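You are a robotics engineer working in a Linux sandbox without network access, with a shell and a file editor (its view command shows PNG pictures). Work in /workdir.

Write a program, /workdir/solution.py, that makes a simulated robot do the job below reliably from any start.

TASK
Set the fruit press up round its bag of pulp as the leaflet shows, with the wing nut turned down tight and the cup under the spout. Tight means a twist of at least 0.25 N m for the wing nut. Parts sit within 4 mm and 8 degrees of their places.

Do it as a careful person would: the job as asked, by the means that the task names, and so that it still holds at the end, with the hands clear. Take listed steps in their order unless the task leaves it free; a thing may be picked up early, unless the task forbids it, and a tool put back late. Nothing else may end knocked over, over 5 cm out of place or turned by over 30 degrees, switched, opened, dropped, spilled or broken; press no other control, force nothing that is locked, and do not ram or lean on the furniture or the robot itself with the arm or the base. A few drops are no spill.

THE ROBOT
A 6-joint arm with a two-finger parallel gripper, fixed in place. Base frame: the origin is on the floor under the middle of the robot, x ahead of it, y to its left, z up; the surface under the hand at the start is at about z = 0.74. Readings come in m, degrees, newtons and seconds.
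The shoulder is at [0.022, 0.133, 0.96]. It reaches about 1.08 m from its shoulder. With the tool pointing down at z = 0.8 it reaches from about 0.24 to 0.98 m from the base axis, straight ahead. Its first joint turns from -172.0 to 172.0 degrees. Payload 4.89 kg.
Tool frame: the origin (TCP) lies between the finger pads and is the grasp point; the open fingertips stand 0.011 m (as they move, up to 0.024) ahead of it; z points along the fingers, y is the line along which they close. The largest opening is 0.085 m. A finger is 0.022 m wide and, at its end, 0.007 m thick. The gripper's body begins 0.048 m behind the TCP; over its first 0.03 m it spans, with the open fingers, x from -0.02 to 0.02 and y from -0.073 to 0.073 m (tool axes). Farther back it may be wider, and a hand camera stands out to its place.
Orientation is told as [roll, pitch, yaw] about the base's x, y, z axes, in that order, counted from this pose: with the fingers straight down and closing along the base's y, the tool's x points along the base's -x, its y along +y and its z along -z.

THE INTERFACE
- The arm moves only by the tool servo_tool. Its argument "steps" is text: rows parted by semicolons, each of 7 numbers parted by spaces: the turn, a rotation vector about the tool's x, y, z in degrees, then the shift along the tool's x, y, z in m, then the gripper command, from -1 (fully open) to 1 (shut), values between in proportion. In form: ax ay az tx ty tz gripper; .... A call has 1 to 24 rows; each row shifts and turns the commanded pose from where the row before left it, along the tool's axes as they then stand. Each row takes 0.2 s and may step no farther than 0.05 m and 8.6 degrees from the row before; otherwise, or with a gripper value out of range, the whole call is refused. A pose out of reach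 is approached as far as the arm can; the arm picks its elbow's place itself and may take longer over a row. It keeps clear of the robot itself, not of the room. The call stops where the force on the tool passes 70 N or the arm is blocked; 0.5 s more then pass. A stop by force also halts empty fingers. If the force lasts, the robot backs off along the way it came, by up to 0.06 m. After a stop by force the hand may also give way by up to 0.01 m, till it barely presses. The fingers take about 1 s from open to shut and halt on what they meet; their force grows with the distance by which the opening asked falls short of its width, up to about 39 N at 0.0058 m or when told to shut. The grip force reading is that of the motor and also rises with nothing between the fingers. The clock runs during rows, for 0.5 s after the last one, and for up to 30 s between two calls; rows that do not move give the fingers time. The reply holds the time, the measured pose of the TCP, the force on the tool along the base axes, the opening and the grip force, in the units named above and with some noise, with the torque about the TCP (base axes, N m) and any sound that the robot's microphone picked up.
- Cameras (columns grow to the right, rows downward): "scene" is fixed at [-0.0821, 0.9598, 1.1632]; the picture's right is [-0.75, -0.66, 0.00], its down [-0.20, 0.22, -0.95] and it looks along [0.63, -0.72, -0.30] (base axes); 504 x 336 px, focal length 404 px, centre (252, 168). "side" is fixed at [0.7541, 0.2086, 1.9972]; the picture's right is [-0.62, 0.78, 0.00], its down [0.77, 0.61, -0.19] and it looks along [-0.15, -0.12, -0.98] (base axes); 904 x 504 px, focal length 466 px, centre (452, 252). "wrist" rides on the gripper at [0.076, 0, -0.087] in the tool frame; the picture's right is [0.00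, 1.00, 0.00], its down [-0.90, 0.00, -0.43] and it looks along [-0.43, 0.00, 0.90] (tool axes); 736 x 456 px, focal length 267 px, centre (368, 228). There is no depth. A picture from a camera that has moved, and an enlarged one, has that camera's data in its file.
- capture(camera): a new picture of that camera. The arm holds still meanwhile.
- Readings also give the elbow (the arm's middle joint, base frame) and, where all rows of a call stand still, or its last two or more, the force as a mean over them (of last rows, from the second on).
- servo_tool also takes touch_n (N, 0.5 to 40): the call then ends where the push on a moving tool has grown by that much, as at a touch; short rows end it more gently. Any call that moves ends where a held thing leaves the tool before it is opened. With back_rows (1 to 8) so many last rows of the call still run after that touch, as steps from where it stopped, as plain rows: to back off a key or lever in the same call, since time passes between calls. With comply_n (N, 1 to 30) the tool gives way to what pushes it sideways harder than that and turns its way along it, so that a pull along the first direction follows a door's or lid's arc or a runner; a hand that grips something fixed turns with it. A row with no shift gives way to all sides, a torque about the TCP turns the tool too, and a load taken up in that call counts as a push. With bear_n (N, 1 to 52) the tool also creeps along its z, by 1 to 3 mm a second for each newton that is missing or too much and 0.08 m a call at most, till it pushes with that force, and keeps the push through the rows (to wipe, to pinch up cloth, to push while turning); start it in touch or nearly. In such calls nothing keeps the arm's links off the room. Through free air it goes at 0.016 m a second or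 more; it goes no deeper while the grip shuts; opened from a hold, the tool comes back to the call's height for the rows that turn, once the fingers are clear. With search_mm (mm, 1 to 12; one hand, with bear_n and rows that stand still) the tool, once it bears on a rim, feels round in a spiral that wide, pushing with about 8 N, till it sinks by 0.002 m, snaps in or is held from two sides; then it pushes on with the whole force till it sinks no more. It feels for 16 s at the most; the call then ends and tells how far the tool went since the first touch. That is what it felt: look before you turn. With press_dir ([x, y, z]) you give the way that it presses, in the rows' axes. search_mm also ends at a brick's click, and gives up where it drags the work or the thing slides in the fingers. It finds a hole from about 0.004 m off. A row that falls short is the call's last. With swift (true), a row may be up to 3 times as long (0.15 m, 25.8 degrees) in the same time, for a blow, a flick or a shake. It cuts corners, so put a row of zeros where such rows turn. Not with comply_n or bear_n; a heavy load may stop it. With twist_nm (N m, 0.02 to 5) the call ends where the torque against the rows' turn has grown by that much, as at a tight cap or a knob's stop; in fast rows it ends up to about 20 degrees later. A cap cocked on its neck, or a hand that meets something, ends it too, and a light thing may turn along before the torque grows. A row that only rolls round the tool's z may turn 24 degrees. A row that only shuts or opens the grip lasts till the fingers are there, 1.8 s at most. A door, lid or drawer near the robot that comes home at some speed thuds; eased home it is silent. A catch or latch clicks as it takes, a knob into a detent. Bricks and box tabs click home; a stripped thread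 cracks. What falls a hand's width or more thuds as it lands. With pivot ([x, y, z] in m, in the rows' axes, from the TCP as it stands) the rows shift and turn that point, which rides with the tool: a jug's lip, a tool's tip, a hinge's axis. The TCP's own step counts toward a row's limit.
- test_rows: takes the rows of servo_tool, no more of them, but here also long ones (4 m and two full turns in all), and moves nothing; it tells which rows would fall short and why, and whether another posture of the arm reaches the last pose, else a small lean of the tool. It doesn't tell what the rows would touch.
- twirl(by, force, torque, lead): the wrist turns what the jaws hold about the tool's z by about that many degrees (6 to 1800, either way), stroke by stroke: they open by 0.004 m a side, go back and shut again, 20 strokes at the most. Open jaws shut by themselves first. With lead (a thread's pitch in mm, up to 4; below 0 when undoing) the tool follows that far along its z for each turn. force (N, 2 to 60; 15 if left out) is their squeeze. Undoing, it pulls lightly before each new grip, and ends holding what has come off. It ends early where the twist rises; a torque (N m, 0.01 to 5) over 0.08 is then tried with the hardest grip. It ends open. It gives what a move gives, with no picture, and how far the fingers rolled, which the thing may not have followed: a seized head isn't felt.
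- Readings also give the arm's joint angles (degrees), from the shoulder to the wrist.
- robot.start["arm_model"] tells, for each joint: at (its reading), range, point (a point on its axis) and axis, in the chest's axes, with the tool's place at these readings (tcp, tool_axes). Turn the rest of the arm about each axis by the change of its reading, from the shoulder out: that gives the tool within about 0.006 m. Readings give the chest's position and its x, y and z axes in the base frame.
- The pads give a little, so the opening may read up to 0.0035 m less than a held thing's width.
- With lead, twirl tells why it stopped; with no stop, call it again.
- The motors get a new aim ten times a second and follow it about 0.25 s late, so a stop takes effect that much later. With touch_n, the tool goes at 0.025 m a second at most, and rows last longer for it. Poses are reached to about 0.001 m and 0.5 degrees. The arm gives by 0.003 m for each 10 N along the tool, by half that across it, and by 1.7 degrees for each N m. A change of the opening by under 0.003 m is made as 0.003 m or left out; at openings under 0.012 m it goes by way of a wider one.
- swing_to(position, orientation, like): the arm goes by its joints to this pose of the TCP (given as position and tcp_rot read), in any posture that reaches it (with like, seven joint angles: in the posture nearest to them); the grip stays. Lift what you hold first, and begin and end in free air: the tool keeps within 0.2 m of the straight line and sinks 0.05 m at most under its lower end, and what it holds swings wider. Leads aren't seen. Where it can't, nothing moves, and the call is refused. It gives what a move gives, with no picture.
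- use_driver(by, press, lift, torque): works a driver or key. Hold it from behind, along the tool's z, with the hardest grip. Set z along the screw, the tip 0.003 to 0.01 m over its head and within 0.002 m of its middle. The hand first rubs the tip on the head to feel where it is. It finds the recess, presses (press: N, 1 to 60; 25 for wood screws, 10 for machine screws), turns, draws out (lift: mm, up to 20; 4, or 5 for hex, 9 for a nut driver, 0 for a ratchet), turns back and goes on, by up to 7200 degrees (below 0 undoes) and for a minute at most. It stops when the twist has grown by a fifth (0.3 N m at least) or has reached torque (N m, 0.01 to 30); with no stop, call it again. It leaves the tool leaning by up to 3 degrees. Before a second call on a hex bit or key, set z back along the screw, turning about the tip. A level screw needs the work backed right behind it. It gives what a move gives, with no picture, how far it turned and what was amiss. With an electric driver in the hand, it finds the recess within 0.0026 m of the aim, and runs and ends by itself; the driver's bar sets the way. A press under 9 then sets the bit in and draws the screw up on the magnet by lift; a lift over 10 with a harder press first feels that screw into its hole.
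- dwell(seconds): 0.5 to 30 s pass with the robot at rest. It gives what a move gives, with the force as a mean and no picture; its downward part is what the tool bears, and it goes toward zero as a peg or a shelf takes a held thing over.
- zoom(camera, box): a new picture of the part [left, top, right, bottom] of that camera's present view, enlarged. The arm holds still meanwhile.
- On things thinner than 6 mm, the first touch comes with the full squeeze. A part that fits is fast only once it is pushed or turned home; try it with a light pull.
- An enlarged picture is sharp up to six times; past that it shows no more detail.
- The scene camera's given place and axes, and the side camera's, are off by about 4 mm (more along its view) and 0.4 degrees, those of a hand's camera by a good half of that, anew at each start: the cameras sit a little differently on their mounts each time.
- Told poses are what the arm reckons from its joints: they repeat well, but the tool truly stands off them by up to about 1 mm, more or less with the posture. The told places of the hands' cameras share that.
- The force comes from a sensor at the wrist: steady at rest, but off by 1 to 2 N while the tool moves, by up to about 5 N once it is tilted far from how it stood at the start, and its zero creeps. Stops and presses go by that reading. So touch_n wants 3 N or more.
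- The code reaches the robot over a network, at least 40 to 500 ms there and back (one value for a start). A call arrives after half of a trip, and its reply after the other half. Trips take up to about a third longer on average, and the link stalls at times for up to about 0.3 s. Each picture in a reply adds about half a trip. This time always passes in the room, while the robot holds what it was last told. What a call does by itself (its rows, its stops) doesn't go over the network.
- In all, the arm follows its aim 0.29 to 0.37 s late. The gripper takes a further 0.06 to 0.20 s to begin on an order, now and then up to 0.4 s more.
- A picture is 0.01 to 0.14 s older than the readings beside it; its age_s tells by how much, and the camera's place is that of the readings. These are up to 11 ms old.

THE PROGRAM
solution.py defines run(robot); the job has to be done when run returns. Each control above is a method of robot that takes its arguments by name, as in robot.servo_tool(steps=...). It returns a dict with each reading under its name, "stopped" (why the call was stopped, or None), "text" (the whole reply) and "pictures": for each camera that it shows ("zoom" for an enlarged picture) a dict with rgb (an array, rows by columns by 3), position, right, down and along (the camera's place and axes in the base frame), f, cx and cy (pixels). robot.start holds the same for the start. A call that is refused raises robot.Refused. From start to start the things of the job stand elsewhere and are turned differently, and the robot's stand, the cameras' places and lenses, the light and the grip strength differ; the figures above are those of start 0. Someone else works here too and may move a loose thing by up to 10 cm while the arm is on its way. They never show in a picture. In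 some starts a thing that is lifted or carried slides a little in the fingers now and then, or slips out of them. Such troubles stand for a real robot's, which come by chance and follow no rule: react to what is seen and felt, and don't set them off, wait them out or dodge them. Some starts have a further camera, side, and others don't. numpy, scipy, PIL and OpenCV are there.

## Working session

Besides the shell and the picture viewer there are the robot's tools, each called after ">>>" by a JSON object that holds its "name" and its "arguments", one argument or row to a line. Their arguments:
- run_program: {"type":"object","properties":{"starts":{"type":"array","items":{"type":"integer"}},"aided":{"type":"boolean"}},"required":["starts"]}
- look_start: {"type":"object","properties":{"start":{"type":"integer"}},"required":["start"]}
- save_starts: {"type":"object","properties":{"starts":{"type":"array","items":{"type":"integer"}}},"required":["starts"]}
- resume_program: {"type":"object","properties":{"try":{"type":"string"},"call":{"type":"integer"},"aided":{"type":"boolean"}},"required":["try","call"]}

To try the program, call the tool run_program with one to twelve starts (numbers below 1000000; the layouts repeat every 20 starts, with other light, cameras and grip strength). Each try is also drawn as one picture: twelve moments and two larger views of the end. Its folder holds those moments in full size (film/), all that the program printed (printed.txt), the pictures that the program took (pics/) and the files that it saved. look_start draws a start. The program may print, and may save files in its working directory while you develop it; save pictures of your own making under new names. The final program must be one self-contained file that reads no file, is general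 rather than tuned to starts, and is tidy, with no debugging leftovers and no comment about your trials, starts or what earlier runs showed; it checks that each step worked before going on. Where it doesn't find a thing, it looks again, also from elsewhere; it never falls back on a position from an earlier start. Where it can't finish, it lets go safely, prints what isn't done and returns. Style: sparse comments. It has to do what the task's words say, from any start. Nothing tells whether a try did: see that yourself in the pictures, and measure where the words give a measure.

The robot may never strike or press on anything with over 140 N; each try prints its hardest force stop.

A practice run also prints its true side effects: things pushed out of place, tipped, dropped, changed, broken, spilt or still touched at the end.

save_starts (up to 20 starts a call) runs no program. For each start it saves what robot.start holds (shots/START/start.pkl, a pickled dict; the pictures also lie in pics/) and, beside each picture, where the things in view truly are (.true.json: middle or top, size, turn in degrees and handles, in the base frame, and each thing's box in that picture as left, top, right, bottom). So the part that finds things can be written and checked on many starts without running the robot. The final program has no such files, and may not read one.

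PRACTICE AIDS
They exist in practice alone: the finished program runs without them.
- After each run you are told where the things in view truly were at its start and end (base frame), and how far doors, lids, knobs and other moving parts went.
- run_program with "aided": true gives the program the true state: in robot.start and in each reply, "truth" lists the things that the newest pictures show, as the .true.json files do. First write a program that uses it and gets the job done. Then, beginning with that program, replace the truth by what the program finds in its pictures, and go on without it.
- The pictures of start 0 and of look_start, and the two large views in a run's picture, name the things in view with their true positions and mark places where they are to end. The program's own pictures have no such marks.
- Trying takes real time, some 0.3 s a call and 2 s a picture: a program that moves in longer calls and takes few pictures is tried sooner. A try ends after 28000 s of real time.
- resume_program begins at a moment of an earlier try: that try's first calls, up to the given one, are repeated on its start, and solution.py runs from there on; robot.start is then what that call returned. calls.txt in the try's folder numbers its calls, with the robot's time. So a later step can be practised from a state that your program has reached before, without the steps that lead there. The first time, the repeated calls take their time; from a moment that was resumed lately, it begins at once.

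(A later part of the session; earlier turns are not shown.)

```bash
cd /workdir; wc -l src/*.py; cat src/i_hand.py
```

```text
  179 src/a_geom.py
  124 src/b_models.py
  191 src/c_view.py
  242 src/d_kinds.py
  141 src/e_arm.py
   73 src/f_room.py
  108 src/f_steps.py
  134 src/g_robot.py
  187 src/h_find.py
  303 src/i_hand.py
  152 src/j_job.py
 1834 total
# ---------------------------------------------------------------- picking and placing

WIDE, EASED = 0.016, 0.007
# A block that is hemmed in can be taken askew: it rolls up on an edge as the pads close.
CANTS = [(SAME, 0.0)] + [(block_roll(a), 0.0024) for a in (17, -17)]


def awkwardness(tools, shoulder):
    """Cost of tool poses by their lean, their camera's slant, the turn of the wrist and the stretch of the arm."""
    stretch = norm(tools[..., :3, 3] - 0.26 * tools[..., :3, 2] + 0.1 * EZ - shoulder)
    lean = np.degrees(np.arccos(np.clip(-tools[..., 2, 2], -1, 1)))
    slant = np.degrees(np.arccos(np.clip(0.43 * tools[..., 2, 0] - 0.9 * tools[..., 2, 2], -1, 1)))
    wrist = wrap(np.degrees(np.arctan2(-tools[..., 0, 1], tools[..., 1, 1]) - np.arctan2(tools[..., 1, 3], tools[..., 0, 3])))
    cost = (lean / 32) ** 2 + (slant / 70) ** 2 + (wrist / 230) ** 4 + 2 * ramp(stretch, 0.85, 0.92) ** 2
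    return np.where((lean > 72) | (stretch > 0.92), np.inf, cost)


def cheapest(costs, extra):
    """The index with the least cost plus extra(index), and that sum."""
    best = (None, np.inf)
    for k in np.argsort(costs):
        if costs[k] >= best[1] - 0.1:
            break
        total = costs[k] + extra(k)
        if total < best[1]:
            best = (k, total)
    return best


def retreat(kind, T, tool, width):
    """Poses by which the open fingers get off a thing at T, steeply or along their length, and up; or none."""
    for way in (unit(tool[2, :3] * (1, 0, 1)), -EZ):
        path = [tool @ pose(d * way) for d in (0.008, 0.016, 0.03, 0.045)]
        path += [raised(path[-1], dz) for dz in (0.03, 0.07)]
        if all(hand_gap(apply(inv(U) @ T, kind.cloud), width + EASED, 0.002) > 0.001 for U in path):
            return path
    return []


class Planner(Seeker):
    """Chooses grasps and spare places."""

    def clear(self, room, tool, width, margin):
        return hand_corners(tool, width)[:, 2].min() > TABLE + 0.7 * margin and room.hand(tool, width, 0.002) >= margin

    def crowding(self, room, stops, margin):
        """Cost of passing through (tool pose, opening) stops; infinite where one isn't possible."""
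        least, joints, bent = 0.008, None, 0.0
        if not all(self.clear(room, *stop, margin) for stop in stops):
            return np.inf
        for tool, _ in (stops[0], stops[-1]):
            joints = self.arm.solve(tool, joints)
            if joints is None or room.links(self.arm.links(joints)) < 0.01:
                return np.inf
            bent = max(bent, ramp(abs(joints[5]), 155, 172))
        for tool, width in stops:
            least = room.hand(raised(tool, 0.006), width, least)
        return 2 * ramp(least, 0.008, 0.0015) ** 2 + bent

    def taking(self, room, T, grasp, margin=0.0017):
        """Crowding as a thing at T is gripped."""
        tool, width = T @ grasp.pose, grasp.width
        path = self.clear(room, tool, width, margin) and retreat(grasp.kind, T, tool, width)
        if not path:
            return np.inf
        return self.crowding(room, [(tool, width)] + [(U, width + WIDE) for U in (tool, *path[1::2])], margin)

    def leaving(self, room, step, twin, grasp, grip, margin=0.0017):
        """Crowding as a thing with that pose in the hand is brought to a step's place and let go."""
        target, local, width = self.press.pose @ step.target, twin @ inv(grip), grasp.width
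        tool = target @ local
        path = self.clear(room, tool, width + EASED, margin) and retreat(grasp.kind, target @ twin, tool, width)
        if not path:
            return np.inf
        stops = [(tool, width + EASED), (tool, width), (path[1], width + EASED), (path[3], width + EASED)]
        return self.crowding(room, stops + [(target @ offset @ local, width) for offset in step.way[::-1]], margin)

    def plan(self, thing, step, shunned):
        """The best (grasp, twin to pick it as, twin to place it as), or None."""
        options = [g for g in grasps_for(thing.kind) if g not in shunned and (g.cost < ROUGH or not step.kind)]
        tools = np.array([g.pose for g in options])[:, None]
        cants = CANTS if thing.kind is BLOCK else [(SAME, 0)]
        sources = np.array([inv(thing.pose) @ raised(thing.pose, dz) @ T @ twin
                            for T, dz in cants for twin in thing.kind.twins])
        picks = awkwardness(thing.pose @ sources @ tools, self.arm.shoulder)
        picks += np.repeat([1.5 * (dz > 0) for _, dz in cants], len(thing.kind.twins))
        places = awkwardness(self.press.pose @ step.target @ step.twins @ tools, self.arm.shoulder)
        room, chosen = Room(self.others(thing), self.bounds), {}

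        def extra(k):
            grasp = options[k]
            if not grasp.fits:
                return np.inf
            i, picking = cheapest(picks[k], lambda n: self.taking(room, thing.pose @ sources[n], grasp))
            if i is None:
                return np.inf
            j, placing = cheapest(places[k], lambda n: self.leaving(room, step, step.twins[n], grasp, inv(grasp.pose)))
            if j is not None:
                chosen[k] = (grasp, sources[i], step.twins[j])
            return picking + placing - picks[k].min() - places[k].min()

        k, _ = cheapest(np.array([g.cost for g in options]) + picks.min(1) + places.min(1), extra)
        return chosen.get(k)

    def spare_steps(self, thing, lays):
        """Free spots on the table to put a thing down on, in each of these ways in turn."""
        spots = np.vstack([grid(self.press.pose, (-0.14, 0.12), ys, 0.02) for ys in ((-0.48, -0.2), (0.2, 0.48))])
        taken = np.vstack([apply(t.pose, t.kind.cloud[::4]) for t in self.others(thing)])
        free = cKDTree(taken[:, :2]).query(spots[:, :2])[0] - thing.kind.mesh.radius
        costs = 4 * ramp(free, 0.1, 0) + norm(spots - thing.middle) + 3 * ramp(abs(norm(spots[:, :2]) - 0.6), 0.08, 0.4)
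        costs[free < 0.012] = np.inf
        best = []
        while len(best) < 2 and np.isfinite(costs.min()):
            best.append(spots[costs.argmin()])
            costs[norm(spots - best[-1]) < 0.1] = np.inf
        for lay in lays:
            twins = [yaw @ lay @ twin for yaw in SPUN[::2] for twin in thing.kind.twins]
            for p in best:
                yield Step("spare place", None, apply(inv(self.press.pose), p) * (1, 1, 0) / MM, 0, [(0, 0, 25)], twins)

    def choose(self, step, shunned):
        """The next transfer for a step, as (thing, step, plan); by way of a spare place if there is no direct one."""
        target = apply(self.press.pose, step.target[:3, 3])
        loose = sorted((t for t in self.of_kind(step.kind) if not t.step), key=lambda t: norm(t.middle - target))
        loose = [t for t in loose if t.middle[2] > TABLE + 0.06] or loose
        spares = ((t, spare) for t in loose for spare in self.spare_steps(t, t.kind.lays(t.kind.nearest_rest(t.pose)[1])))
        for thing, goal in chain(((t, step) for t in loose), spares):
            plan = self.plan(thing, goal, shunned)
            if plan:
                return thing, goal, plan
        raise Trouble(f"no {step.kind.name} is found that can be gripped")


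class Handler(Planner):
    """Picks parts up and seats them."""

    def points_of(self, *things):
        return np.vstack([apply(t.pose, t.kind.mesh.points) for t in things])

    def recheck(self, thing):
        """Looks at a resting thing again; True if it is still about there."""
        if self.in_holder(thing):
            holder = self.of_kind(HOLDER)[0]
            local = inv(holder.pose) @ thing.pose
            merit, T = HOLDER.judge([self.look(self.points_of(holder, thing))], holder.pose, self.bodies(holder), 0.004)
            if merit > 0.35:
                holder.pose, thing.pose = T, T @ local
            return merit > 0.35
        merit, T = thing.kind.judge([self.look(self.points_of(thing))], thing.pose, self.bodies(thing), 0.005)
        if merit > 0.4:
            thing.pose = T
        return merit > 0.4

    def hover(self, thing, grasp, twin):
        """Where the hand waits before a grasp, and where it grips."""
        goal = thing.pose @ twin @ grasp.pose
        path = retreat(thing.kind, thing.pose @ twin, goal, grasp.width)
        return path[3] if path else raised(goal, 0.045), goal

    def pick(self, thing, grasp, twin):
        arm = self.arm
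        arm.command = jaw_command(grasp.width + WIDE)
        self.travel(self.hover(thing, grasp, twin)[0])
        if not self.recheck(thing):
            self.forget(self.of_kind(HOLDER)[0] if self.in_holder(thing) else thing)
            raise Trouble(f"the {thing.kind.name} has moved")
        above, goal = self.hover(thing, grasp, twin)
        self.trail = [above]
        if arm.follow(line(arm.tool, above, 0.01) + line(above, goal, 0.004) + [goal], touch_n=5):
            if gap(arm.tool, goal)[0] > 0.0006:
                self.move([goal, goal])
        elif gap(arm.tool, goal)[0] > 0.0025:
            raise Trouble(f"the fingers don't get round the {thing.kind.name}")
        arm.jaws(0)
        if not grasp.width - 0.0045 < arm.width < grasp.width + 0.004:
            arm.jaws(grasp.width + WIDE)
            self.forget(thing)
            raise Trouble(f"the {thing.kind.name} isn't in the fingers")
        self.held, self.grasp, self.trail = thing, grasp, []
        self.grip = inv(arm.tool) @ thing.pose @ twin
        self.grip[1, 3] = inv(grasp.pose)[1, 3]
        self.move(line(arm.tool, raised(arm.tool, 0.03), 0.008))

    def sight_load(self, view):
        thing, pads = self.held, self.arm.tool @ self.grasp.pads
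        merit, thing.pose = track(view, thing.kind, thing.pose, pads, self.bodies(thing))
        self.grip = inv(self.arm.tool) @ thing.pose
        return merit

    def sight_press(self, view):
        """The press as it appears from this posture of the arm."""
        stiffness = slack(SAME, (1.2, 1.2, 0.6), (0.05, 0.05, 0.2))
        return fit([view], PRESS.mesh, self.press.pose, stiffness, self.bodies(self.press), 0.003)[0]

    def sight_place(self, view, step):
        """Where the held thing belongs; pins and plates go by the basket as it stands."""
        if step.kind is None:
            return self.press.pose @ step.target
        place = self.sight_press(view) @ step.target
        if step.kind not in (PIN, PLATE):
            return place
        halves = [inv(place) @ fit([view], BASKET.mesh, t.pose, lying(BASKET, t.pose, 1.5, 1), self.bodies(t), 0.003)[0]
                  for t in self.of_kind(BASKET)]
        if step.kind is PLATE:
            wall = max(halves, key=lambda T: T[0, 0])
            return place @ shift(*np.clip(0.5 * wall[:2, 3] + (0.0004, 0), -0.001, 0.001))
        eyes = [min(apply(T, [(0.011, 0.0836, 0), (0.011, -0.0836, 0)]), key=lambda p: abs(p[1])) for T in halves]
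        return place @ spot(*np.mean(eyes, 0)[:2], 0, wrap(bearing(eyes[0] - eyes[1]), 180))

    def sight(self, step):
        """Sees the held thing and its place in one picture."""
        self.held.pose = self.arm.tool @ self.grip
        near = apply(self.press.pose @ step.target, [(x, y, -0.02) for x in (-0.1, 0.1) for y in (-0.1, 0.1)])
        view = self.look(np.vstack([near, self.points_of(self.held), self.on_press(0, 0, 0.07) if step.kind else near]))
        self.sight_load(view)
        return self.sight_place(view, step)

    def lower(self, entry, goal):
        """Goes straight down over `entry`, and over to the goal just above it; how far above it something is felt."""
        drop = self.arm.tool[2, 3] - goal[2, 3]
        heights = [drop]
        while heights[-1] > -0.007:
            heights.append(heights[-1] - (0.004 if 0.008 < heights[-1] < drop - 0.012 else 0.0014))
        aside = (entry - goal)[:3, 3] * (1, 1, 0)
        self.arm.follow([pose(h * EZ + aside * ramp(h, 0.003, 0.007)) @ goal for h in heights[1:]], touch_n=4)
        if not self.holding():
            raise Trouble(f"the {self.held.kind.name} left the fingers")
        return self.arm.tool[2, 3] - goal[2, 3]

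    def aim(self, step, twin):
        """The held thing's place as seen from here, provided that the hand can still put it there."""
        place = self.sight(step)
        room = Room(self.others(self.held), self.bounds)
        if np.isinf(self.leaving(room, step, twin, self.grasp, self.grip, 0.0002)):
            raise Trouble(f"the {self.held.kind.name} has slid too far")
        return place

    def bring(self, step, twin):
        """Carries the held thing along the step's way, up to the last point over its place."""
        self.travel(self.press.pose @ step.target @ step.way[0] @ twin @ inv(self.grip))
        for offset in step.way[1:]:
            self.trail.append(self.arm.tool)
            goal = self.aim(step, twin) @ offset @ twin @ inv(self.grip)
            self.move(line(self.arm.tool, goal, 0.004) + [goal], touch_n=5)

    def seat(self, step, twin):
        """Lowers the held thing home; where it catches, it is eased up and tried a little aside."""
        arm = self.arm
        self.trail.append(arm.tool)
        for x, y in [(0, 0), (0, 0), (-1, 0), (1, 0), (0, 1), (0, -1), (-1, 1), (1, -1), (1, 1), (-1, -1)]:
            place = self.aim(step, twin) @ shift(1.3 * MM * x, 1.3 * MM * y)
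            entry, goal = (place @ offset @ twin @ inv(self.grip) for offset in (step.way[-1], SAME))
            entry = raised(entry, arm.tool[2, 3] - entry[2, 3])
            self.move(line(arm.tool, entry, 0.003) + [entry], touch_n=5)
            if self.lower(entry, goal) < step.slack:
                return
            self.move([raised(arm.tool, 0.005)] * 2)
        raise Trouble(f"the {step.name} doesn't go home")

    def release(self):
        arm, thing, path = self.arm, self.held, []
        if thing:
            thing.pose = arm.tool @ self.grip
            path = retreat(thing.kind, thing.pose, arm.tool, self.grasp.width)
            arm.jaws(self.grasp.width + EASED)
        self.held, self.trail = None, []
        self.withdraw(path[3] if path else raised(arm.tool, 0.045))

    def put_down(self):
        """Lays the held thing on a spare place, as nearly upright as the grip allows."""
        room, local = Room(self.others(self.held), self.bounds), inv(self.grip)
        for spare in self.spare_steps(self.held, self.held.kind.lays()):
            costs = awkwardness(self.press.pose @ spare.target @ spare.twins @ local, self.arm.shoulder)
            k, _ = cheapest(costs, lambda n: self.leaving(room, spare, spare.twins[n], self.grasp, self.grip, 0.0005))
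            if k is not None:
                self.bring(spare, spare.twins[k])
                self.seat(spare, spare.twins[k])
                return self.release()
        raise Trouble(f"there is no place for the {self.held.kind.name}")

    def misfit(self, view, thing, step):
        """How far (m, degrees) a thing is seen to be from its place, taken to rest level in it, and how surely."""
        press = self.sight_press(view)
        place, middle = press @ step.target, thing.kind.mesh.middle
        off = inv(place) @ thing.pose
        twin = min(thing.kind.twins, key=lambda t: gap(off, t)[1])
        spun = thing.kind.twins is SPUN or thing.kind is NUT
        guess = place @ (turn(EZ, bearing(off[:3, 0])) if spun else twin)
        guess[:2, 3] += (thing.middle - apply(guess, middle))[:2]
        T, support = fit([view], thing.kind.mesh, guess, lying(thing.kind, guess, 3, 4), self.bodies(thing), 0.004)
        if support > 0.5:
            thing.pose = self.press.pose @ inv(press) @ T
        off = inv(place) @ T
        return norm(apply(off, middle) - apply(twin, middle)), 0 if spun else gap(off, twin)[1], support

    def inspect(self, things):
        """Looks at placed things; those out of place count as loose again."""
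        view = self.look(np.vstack([self.points_of(*things), self.points_of(self.press)[::40]]))
        for thing in things:
            if view.sees(apply(thing.pose, thing.kind.skin), self.bodies(thing)).mean() > 0.2:
                off, turned, support = self.misfit(view, thing, thing.step)
                if off > 0.0034 or turned > 6.5 or support < 0.4:
                    thing.step = None
```

```bash
cd /workdir; cat src/f_room.py src/f_steps.py src/g_robot.py
```

```text
# ---------------------------------------------------------------- clearances

TABLE = 0.74


class Thing:
    def __init__(self, kind, T):
        self.kind, self.pose = kind, T
        self.step = None

    @property
    def body(self):
        return self.kind.mesh, self.pose

    @property
    def middle(self):
        return apply(self.pose, self.kind.mesh.middle)


@lru_cache(64)
def hand_shape(width):
    boxes = hand_boxes(width)
    signs = np.array([(x, y, z) for x in (1, -1) for y in (1, -1) for z in (1, -1)])
    return [(inv(T), half, apply(T, signs * half)) for T, half in boxes]


def hand_gap(points, width, far=0.03):
    """Least distance from the hand to points given in the tool frame."""
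    points = points[(np.abs(points - (0.02, 0, -0.1)) < np.array([0.085, 0.08, 0.145]) + far).all(1)]
    least = far
    if not len(points):
        return least
    for into, half, corners in hand_shape(round(width, 3)):
        near = points[((points > corners.min(0) - least) & (points < corners.max(0) + least)).all(1)]
        if len(near):
            out = np.abs(apply(into, near)) - half
            least = min(least, (norm(np.maximum(out, 0)) + np.minimum(out.max(1), 0)).min())
    return least


def hand_corners(tool, width):
    return apply(tool, np.vstack([corners for _, _, corners in hand_shape(round(width, 3))]))


class Room:
    """The things on the table as points, and the bounds (normal, level) that the arm keeps within."""

    def __init__(self, things, bounds):
        points = np.vstack([np.zeros((1, 3))] + [apply(t.pose, t.kind.cloud) for t in things])
        self.points = points[np.argsort(points[:, 2])]
        self.heights = self.points[:, 2].copy()
        self.tree = cKDTree(self.points, balanced_tree=False)
        self.bounds = bounds

    def inward(self, points):
        return min([np.inf] + [level - (points @ normal).max() for normal, level in self.bounds])

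    def hand(self, tool, width, far=0.03):
        corners = hand_corners(tool, width)
        high = self.points[np.searchsorted(self.heights, corners[:, 2].min() - far):]
        return min(hand_gap(apply(inv(tool), high), width, far), self.inward(corners))

    def load(self, points, far=0.03):
        return min(far, self.tree.query(points, distance_upper_bound=far)[0].min())

    def links(self, links):
        gaps = []
        for a, b, radius in links:
            points = np.linspace(a, b, 2 + int(norm(b - a) / 0.025))
            gaps += [self.load(points, 0.1) - radius, points[:, 2].min() - radius - TABLE, self.inward(points) - radius]
        return min(gaps)


# ---------------------------------------------------------------- grasps and the leaflet's steps

ROUGH = 6.0


class Grasp:
    """Jaws closing along `across` on a spot of a thing, the fingertips `bite` past it.
    A cost of ROUGH or more marks a grasp that only serves to set a fallen part upright."""

    def __init__(self, kind, across, way, width, middle, bite, cost):
        self.kind, self.width, self.cost = kind, width, cost
        self.pads = shift(z=lead(width) - bite)
        self.pose = pose(middle, np.column_stack([np.cross(across, way), across, way])) @ inv(self.pads)

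    @cached_property
    def fits(self):
        points = apply(inv(self.pose), self.kind.cloud)
        padded = (np.abs(points[:, 0]) < 0.01) & (np.abs(points[:, 2] - lead(self.width) + 0.019) < 0.018)
        return (padded.sum() > 5 and np.ptp(points[padded, 1]) > self.width - 0.004
                and all(hand_gap(points, self.width + more, 0.002) > 0.001 for more in (0.004, 0.016)))


def grasps(kind, across, width, spots, bites, cost=0.0):
    """Grasps from all round the closing axis; spots are (x, y, z, cost) and bites (depth, cost), in mm."""
    leans = (0, 10, -10, 15, -15, 20, -20, 25, -25, 30, -30, 37, -37, 45)
    ahead = -EZ if abs(across[2]) < 0.1 else EX
    ways = [turn(across, quarter + lean)[:3, :3] @ ahead for quarter in (0, 90, 180, 270) for lean in leans]
    return [Grasp(kind, side * across, way, width * MM, np.array(s[:3]) * MM, bite * MM, cost + s[3] + extra)
            for side in (1, -1) for way in ways for s in spots for bite, extra in bites]


def both_ways(offsets, scale):
    return [(side * d, (d / scale) ** 2) for d in offsets for side in ((1, -1) if d else (1,))]


def slat_grasps(number, height, width, cost):
    T = turn(EZ, 19.75 * number)
    return grasps(BASKET, T[:3, 0], width, [(*apply(T, (65.1 + width / 2, 0, height)), cost)], [(11, 0), (7, 0.6)])


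@lru_cache
def grasps_for(kind):
    if kind is CUP:
        return grasps(kind, EY, 56.2, [(0, 0, 31, 0), (0, 0, 22, 1)], [(8, 0), (2, 0.5)])
    if kind is BASKET:
        spots = [(k, 78, 10.1, cost) for k, cost in both_ways((0, 1, 2), 1.2)]
        spots += [(k, z, 10.1, ROUGH) for k in (2, -2, 3, -3) for z in (10, 78)]
        spots += [(k, z, width, ROUGH) for k in (4, -4) for z, width in ((10, 10.1), (44, 7.8))]
        return [g for spot in spots for g in slat_grasps(*spot)]
    if kind is PIN:
        corners = [(0, y, z, 1 + cost) for y, cost in both_ways((3.2, 4, 5.1, 6.3, 7.3), 4) for z in (11, 15)]
        return (grasps(kind, EX, 21.8, [(0, 0, 20, 0)], [(5, 0), (2, 0.6)]) + grasps(kind, EX, 21.8, corners, [(0, 0)])
                + grasps(kind, EY, 6, [(0, 0, 20, 0)], [(5, 0), (2, 0.6)], 2.5))
    if kind is PLATE:
        spots = [(31, y, 19, cost) for y, cost in both_ways((0, 8, 15, 21, 28), 32)]
        rims = [(30.6, y, 5, cost) for y, cost in both_ways((0, 14, 20), 20)]
        return (grasps(kind, EX, 15, spots, [(6.5, 0), (4, 0.15), (1.5, 0.5)])
                + grasps(kind, EX, 61.2, rims, [(12, 0), (6, 0.3)], ROUGH)
                + grasps(kind, EZ, 10, [(50, 0, 5, 0)], [(6, 0)], ROUGH))
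    if kind is BLOCK:
        spots = [(x, 0, 10, cost) for x, cost in both_ways((0, 10, 17, 23, 30, 37), 32)]
        return grasps(kind, EY, 20, spots, [(6, 0), (3, 0.1), (0, 0.5), (-3, 1.2)])
    aside = both_ways((0, 6), 15)
    if kind is DISC:
        return (grasps(kind, EY, 34, [(x, 0, 12, cost) for x, cost in aside], [(4, 0), (2, 0.3), (0, 0.8)])
                + grasps(kind, EY, 66, [(0, 0, 3, 0)], [(9, 0), (6, 0.3), (2, 0.8)], ROUGH))
    if kind is WASHER:
        return grasps(kind, EY, 38, [(x, 0, 4.5, cost) for x, cost in aside], [(3, 0), (1.5, 0.3), (0, 0.8), (-3, 1.5)])
    hub = grasps(kind, EY, 32, [(0, 0, 13, 0)], [(8, 0), (4, 0.3)])
    wings = [g for a in (0, 45, -45, 90) for g in
             grasps(kind, turn(EX, a)[:3, 1], 11.8, [(31, 0, 16, 0), (-31, 0, 16, 0)], [(7, 0)], ROUGH + 1)]
    for grasp in hub:
        grasp.cost += ROUGH * (grasp.pose[2, 2] > -0.95)
    return hub + wings


class Step:
    """A place in the press's frame, the way there as offsets from it (mm), and how the part may lie in it."""

    def __init__(self, name, kind, place, yaw, way, twins=None):
        self.name, self.kind, self.twins = name, kind, np.array(twins or kind.twins)
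        self.target = spot(*np.multiply(place, MM), yaw)
        self.slack = {NUT: 0.018, CUP: 0.003, BASKET: 0.003}.get(kind, 0.006)
        self.way = [shift(*np.multiply(offset, MM)) for offset in way]


def onto_spindle(name, kind, z):
    return Step(name, kind, (0, 0, z), 0, [(0, 0, 250 - z), (0, 0, 238 - z)])


INTO_TRAY, INTO_EYES = [(14, 0, 66), (0, 0, 18)], [(0, 0, 42), (0, 0, 24)]
INTO_BASKET, ONTO_STACK = [(16, 0, 64), (-0.8, 0, 42)], [(0, 12, 45), (0, 0, 8)]
STEPS = [Step("cup", CUP, (150, 0, 9.6), 0, [(42, 0, 14), (36, 0, 3), (0, 0, 3)]),
         Step("back basket half", BASKET, (-0.6, 0, 66.3), 180, INTO_TRAY),
         Step("front basket half", BASKET, (0.6, 0, 66.3), 0, INTO_TRAY),
         Step("left pin", PIN, (0, -83.6, 142.7), 0, INTO_EYES),
         Step("right pin", PIN, (0, 83.6, 142.7), 0, INTO_EYES),
         Step("back plate", PLATE, (-1.4, 0, 119.5), 180, INTO_BASKET),
         Step("front plate", PLATE, (1.4, 0, 119.5), 0, INTO_BASKET),
         Step("left lower block", BLOCK, (0, -25, 144.8), 180, ONTO_STACK),
         Step("right lower block", BLOCK, (0, 25, 144.8), 0, ONTO_STACK),
         Step("back upper block", BLOCK, (-24.5, 0, 164.8), 90, ONTO_STACK),
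         Step("front upper block", BLOCK, (24.5, 0, 164.8), -90, ONTO_STACK),
         onto_spindle("pressure disc", DISC, 184.8),
         onto_spindle("thrust washer", WASHER, 202.8),
         onto_spindle("wing nut", NUT, 211.8)]


# ---------------------------------------------------------------- moving and looking

class Worker:
    """The arm with its camera and what it knows of the table."""

    def __init__(self, robot):
        self.robot, self.arm = robot, Arm(robot)
        picture = robot.start["pictures"]["wrist"]
        self.lens, self.grey = inv(self.arm.tool) @ camera_of(picture), np.full(3, 5.0)
        first = View(picture, self.arm.tool, self.arm.width, self.lens, self.grey)
        self.f, self.centre, self.size = first.f, first.centre, first.size
        self.things, self.bounds, self.trail = [], [], []
        self.press = self.held = self.grasp = self.grip = None

    def others(self, *skip):
        return [t for t in self.things if t not in skip]

    def bodies(self, *skip):
        return [t.body for t in self.others(*skip)]

    def look(self, points=None):
        """A picture, enlarged on the points if there are any."""
        if points is None:
            picture = self.robot.capture(camera="wrist")["pictures"]["wrist"]
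        else:
            q = apply(inv(self.arm.tool @ self.lens), points)
            pixels = np.clip(self.f * q[:, :2] / np.maximum(q[:, 2:], 0.01) + self.centre, 0, self.size)
            half = self.size / 2 * np.clip(((np.ptp(pixels, axis=0) + 24) / self.size).max(), 0.25, 1)
            middle = np.clip((pixels.min(0) + pixels.max(0)) / 2, half, self.size - half)
            box = [int(round(v)) for v in (*middle - half, *middle + half)]
            picture = self.robot.zoom(camera="wrist", box=box)["pictures"]["zoom"]
        if self.held:
            self.held.pose = self.arm.tool @ self.grip
        return View(picture, self.arm.tool, self.arm.width, self.lens, self.grey)

    def lowest(self, tool):
        points = hand_corners(tool, self.arm.width)
        if self.held:
            points = np.vstack([points, apply(tool @ self.grip, self.held.kind.mesh.points)])
        return points[:, 2].min()

    def over(self, tool, level):
        """The pose raised till all is `level` over the table, and drawn in if it is out of reach there."""
        T = raised(tool, max(0, TABLE + level - self.lowest(tool)))
        inward = -unit(T[:3, 3] * (1, 1, 0))
        return next((U for U in (pose(d * inward) @ T for d in (0, 0.02, 0.05, 0.1)) if self.arm.solve(U) is not None), None)

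    def is_free(self, poses, room, margin):
        joints = None
        for T in poses:
            joints = self.arm.solve(T, joints)
            if joints is None or room.links(self.arm.links(joints)) < 0.005:
                return False
            if room.hand(T, self.arm.width) < margin:
                return False
            if self.held and room.load(apply(T @ self.grip, self.held.kind.cloud[::3])) < margin:
                return False
        return True

    def skim(self, swing, room, start, goal):
        """Lowers a swing so that the held thing is carried no higher than what lies in its way asks for."""
        heights = []
        for k, T in enumerate(swing):
            low, high = T[2, 3] - self.lowest(T) + TABLE + 0.025, T[2, 3]
            low = max(low, start[2, 3] * (k == 0), goal[2, 3] * (k == len(swing) - 1))
            while high - low > 0.008:
                middle = (low + high) / 2
                low, high = (low, middle) if self.is_free([raised(T, middle - T[2, 3])], room, 0.016) else (middle, high)
            heights.append(high)
        apart = np.abs(np.subtract.outer(range(len(swing)), range(len(swing))))
        heights = (heights - 0.025 * np.maximum(apart - 2, 0)).max(1)
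        return [raised(T, min(0, z - T[2, 3])) for T, z in zip(swing, heights)]

    def route(self, goal):
        """A way up and across, and a way down to the goal; None if there is none."""
        start, room = self.arm.tool, Room(self.others(self.held), self.bounds)
        for level in (0.11, 0.15, 0.185, 0.22, 0.26, 0.29):
            a, b = (self.over(T, level) for T in (start, goal))
            plain = [] if a is None or b is None else self.arm.swing(a, b)
            for swing in [levelled(plain), plain] if plain and self.held else [plain]:
                swing = [raised(T, max(0, TABLE + level - self.lowest(T))) for T in swing]
                if not swing or not self.is_free(swing, room, 0.012):
                    continue
                swing = self.skim([a, *swing[1:-1], b], room, start, goal) if self.held else [a, *swing[1:-1], b]
                ends = ((start, swing[0]), (goal, swing[-1]))
                if all(self.is_free(line(end, top, 0.015), room, 0.003) for end, top in ends if norm((end - top)[:2, 3])):
                    across = through([start, swing[0], *swing[:-1:2], swing[-1], swing[-1]], 0.035)
                    down = through([swing[-1], goal, goal], 0.02)
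                    if self.arm.allows(across + down):
                        return across, down
        return None

    def holding(self):
        return bool(self.held) and abs(self.arm.width - self.grasp.width) < 0.005

    def move(self, path, **options):
        if not self.arm.follow(path, **options):
            raise Trouble(f"the arm {self.arm.stopped}")
        if self.held and not self.holding():
            raise Trouble(f"the {self.held.kind.name} left the fingers")

    def withdraw(self, goal):
        """Takes the open fingers away; a stop as they lose touch with something is no matter."""
        if not any(self.arm.follow(line(self.arm.tool, goal, 0.008) + [goal]) for _ in range(3)):
            raise Trouble(f"the arm {self.arm.stopped}")

    def travel(self, goal, route=None):
        route = route or self.route(goal)
        if route is None:
            raise Trouble("there is no free way")
        across, down = route
        self.trail = []
        if self.lowest(goal) > TABLE + 0.1 and not self.held:
            self.move(across + down)
        else:
            self.move(across)
            self.move(down, touch_n=8)

    def go_see(self, point, distance, yaw, lean):
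        """Brings the camera to look at a point from about that side; False if it can't."""
        room = Room(self.things, self.bounds)
        options = [(y, s, d) for y in range(-180, 180, 30) for s in (0, 12, 25, 35, 45) for d in (1, 0.85, 1.15)]
        options.sort(key=lambda o: abs(o[0]) / 30 + abs(o[1] - lean) / 12 + abs(o[2] - 1) * 5)
        for turned, slant, factor in options:
            eye = apply(spot(*point, yaw + turned) @ turn(EY, -slant), (0, 0, distance * factor))
            goal = upright(eye, yaw + turned, 8.5 - slant) @ pose(-self.lens[:3, 3])
            if norm(goal[:2, 3]) > 0.28 and self.is_free([goal], room, 0.025):
                route = self.route(goal)
                if route:
                    self.travel(goal, route)
                    return True
        return False
```

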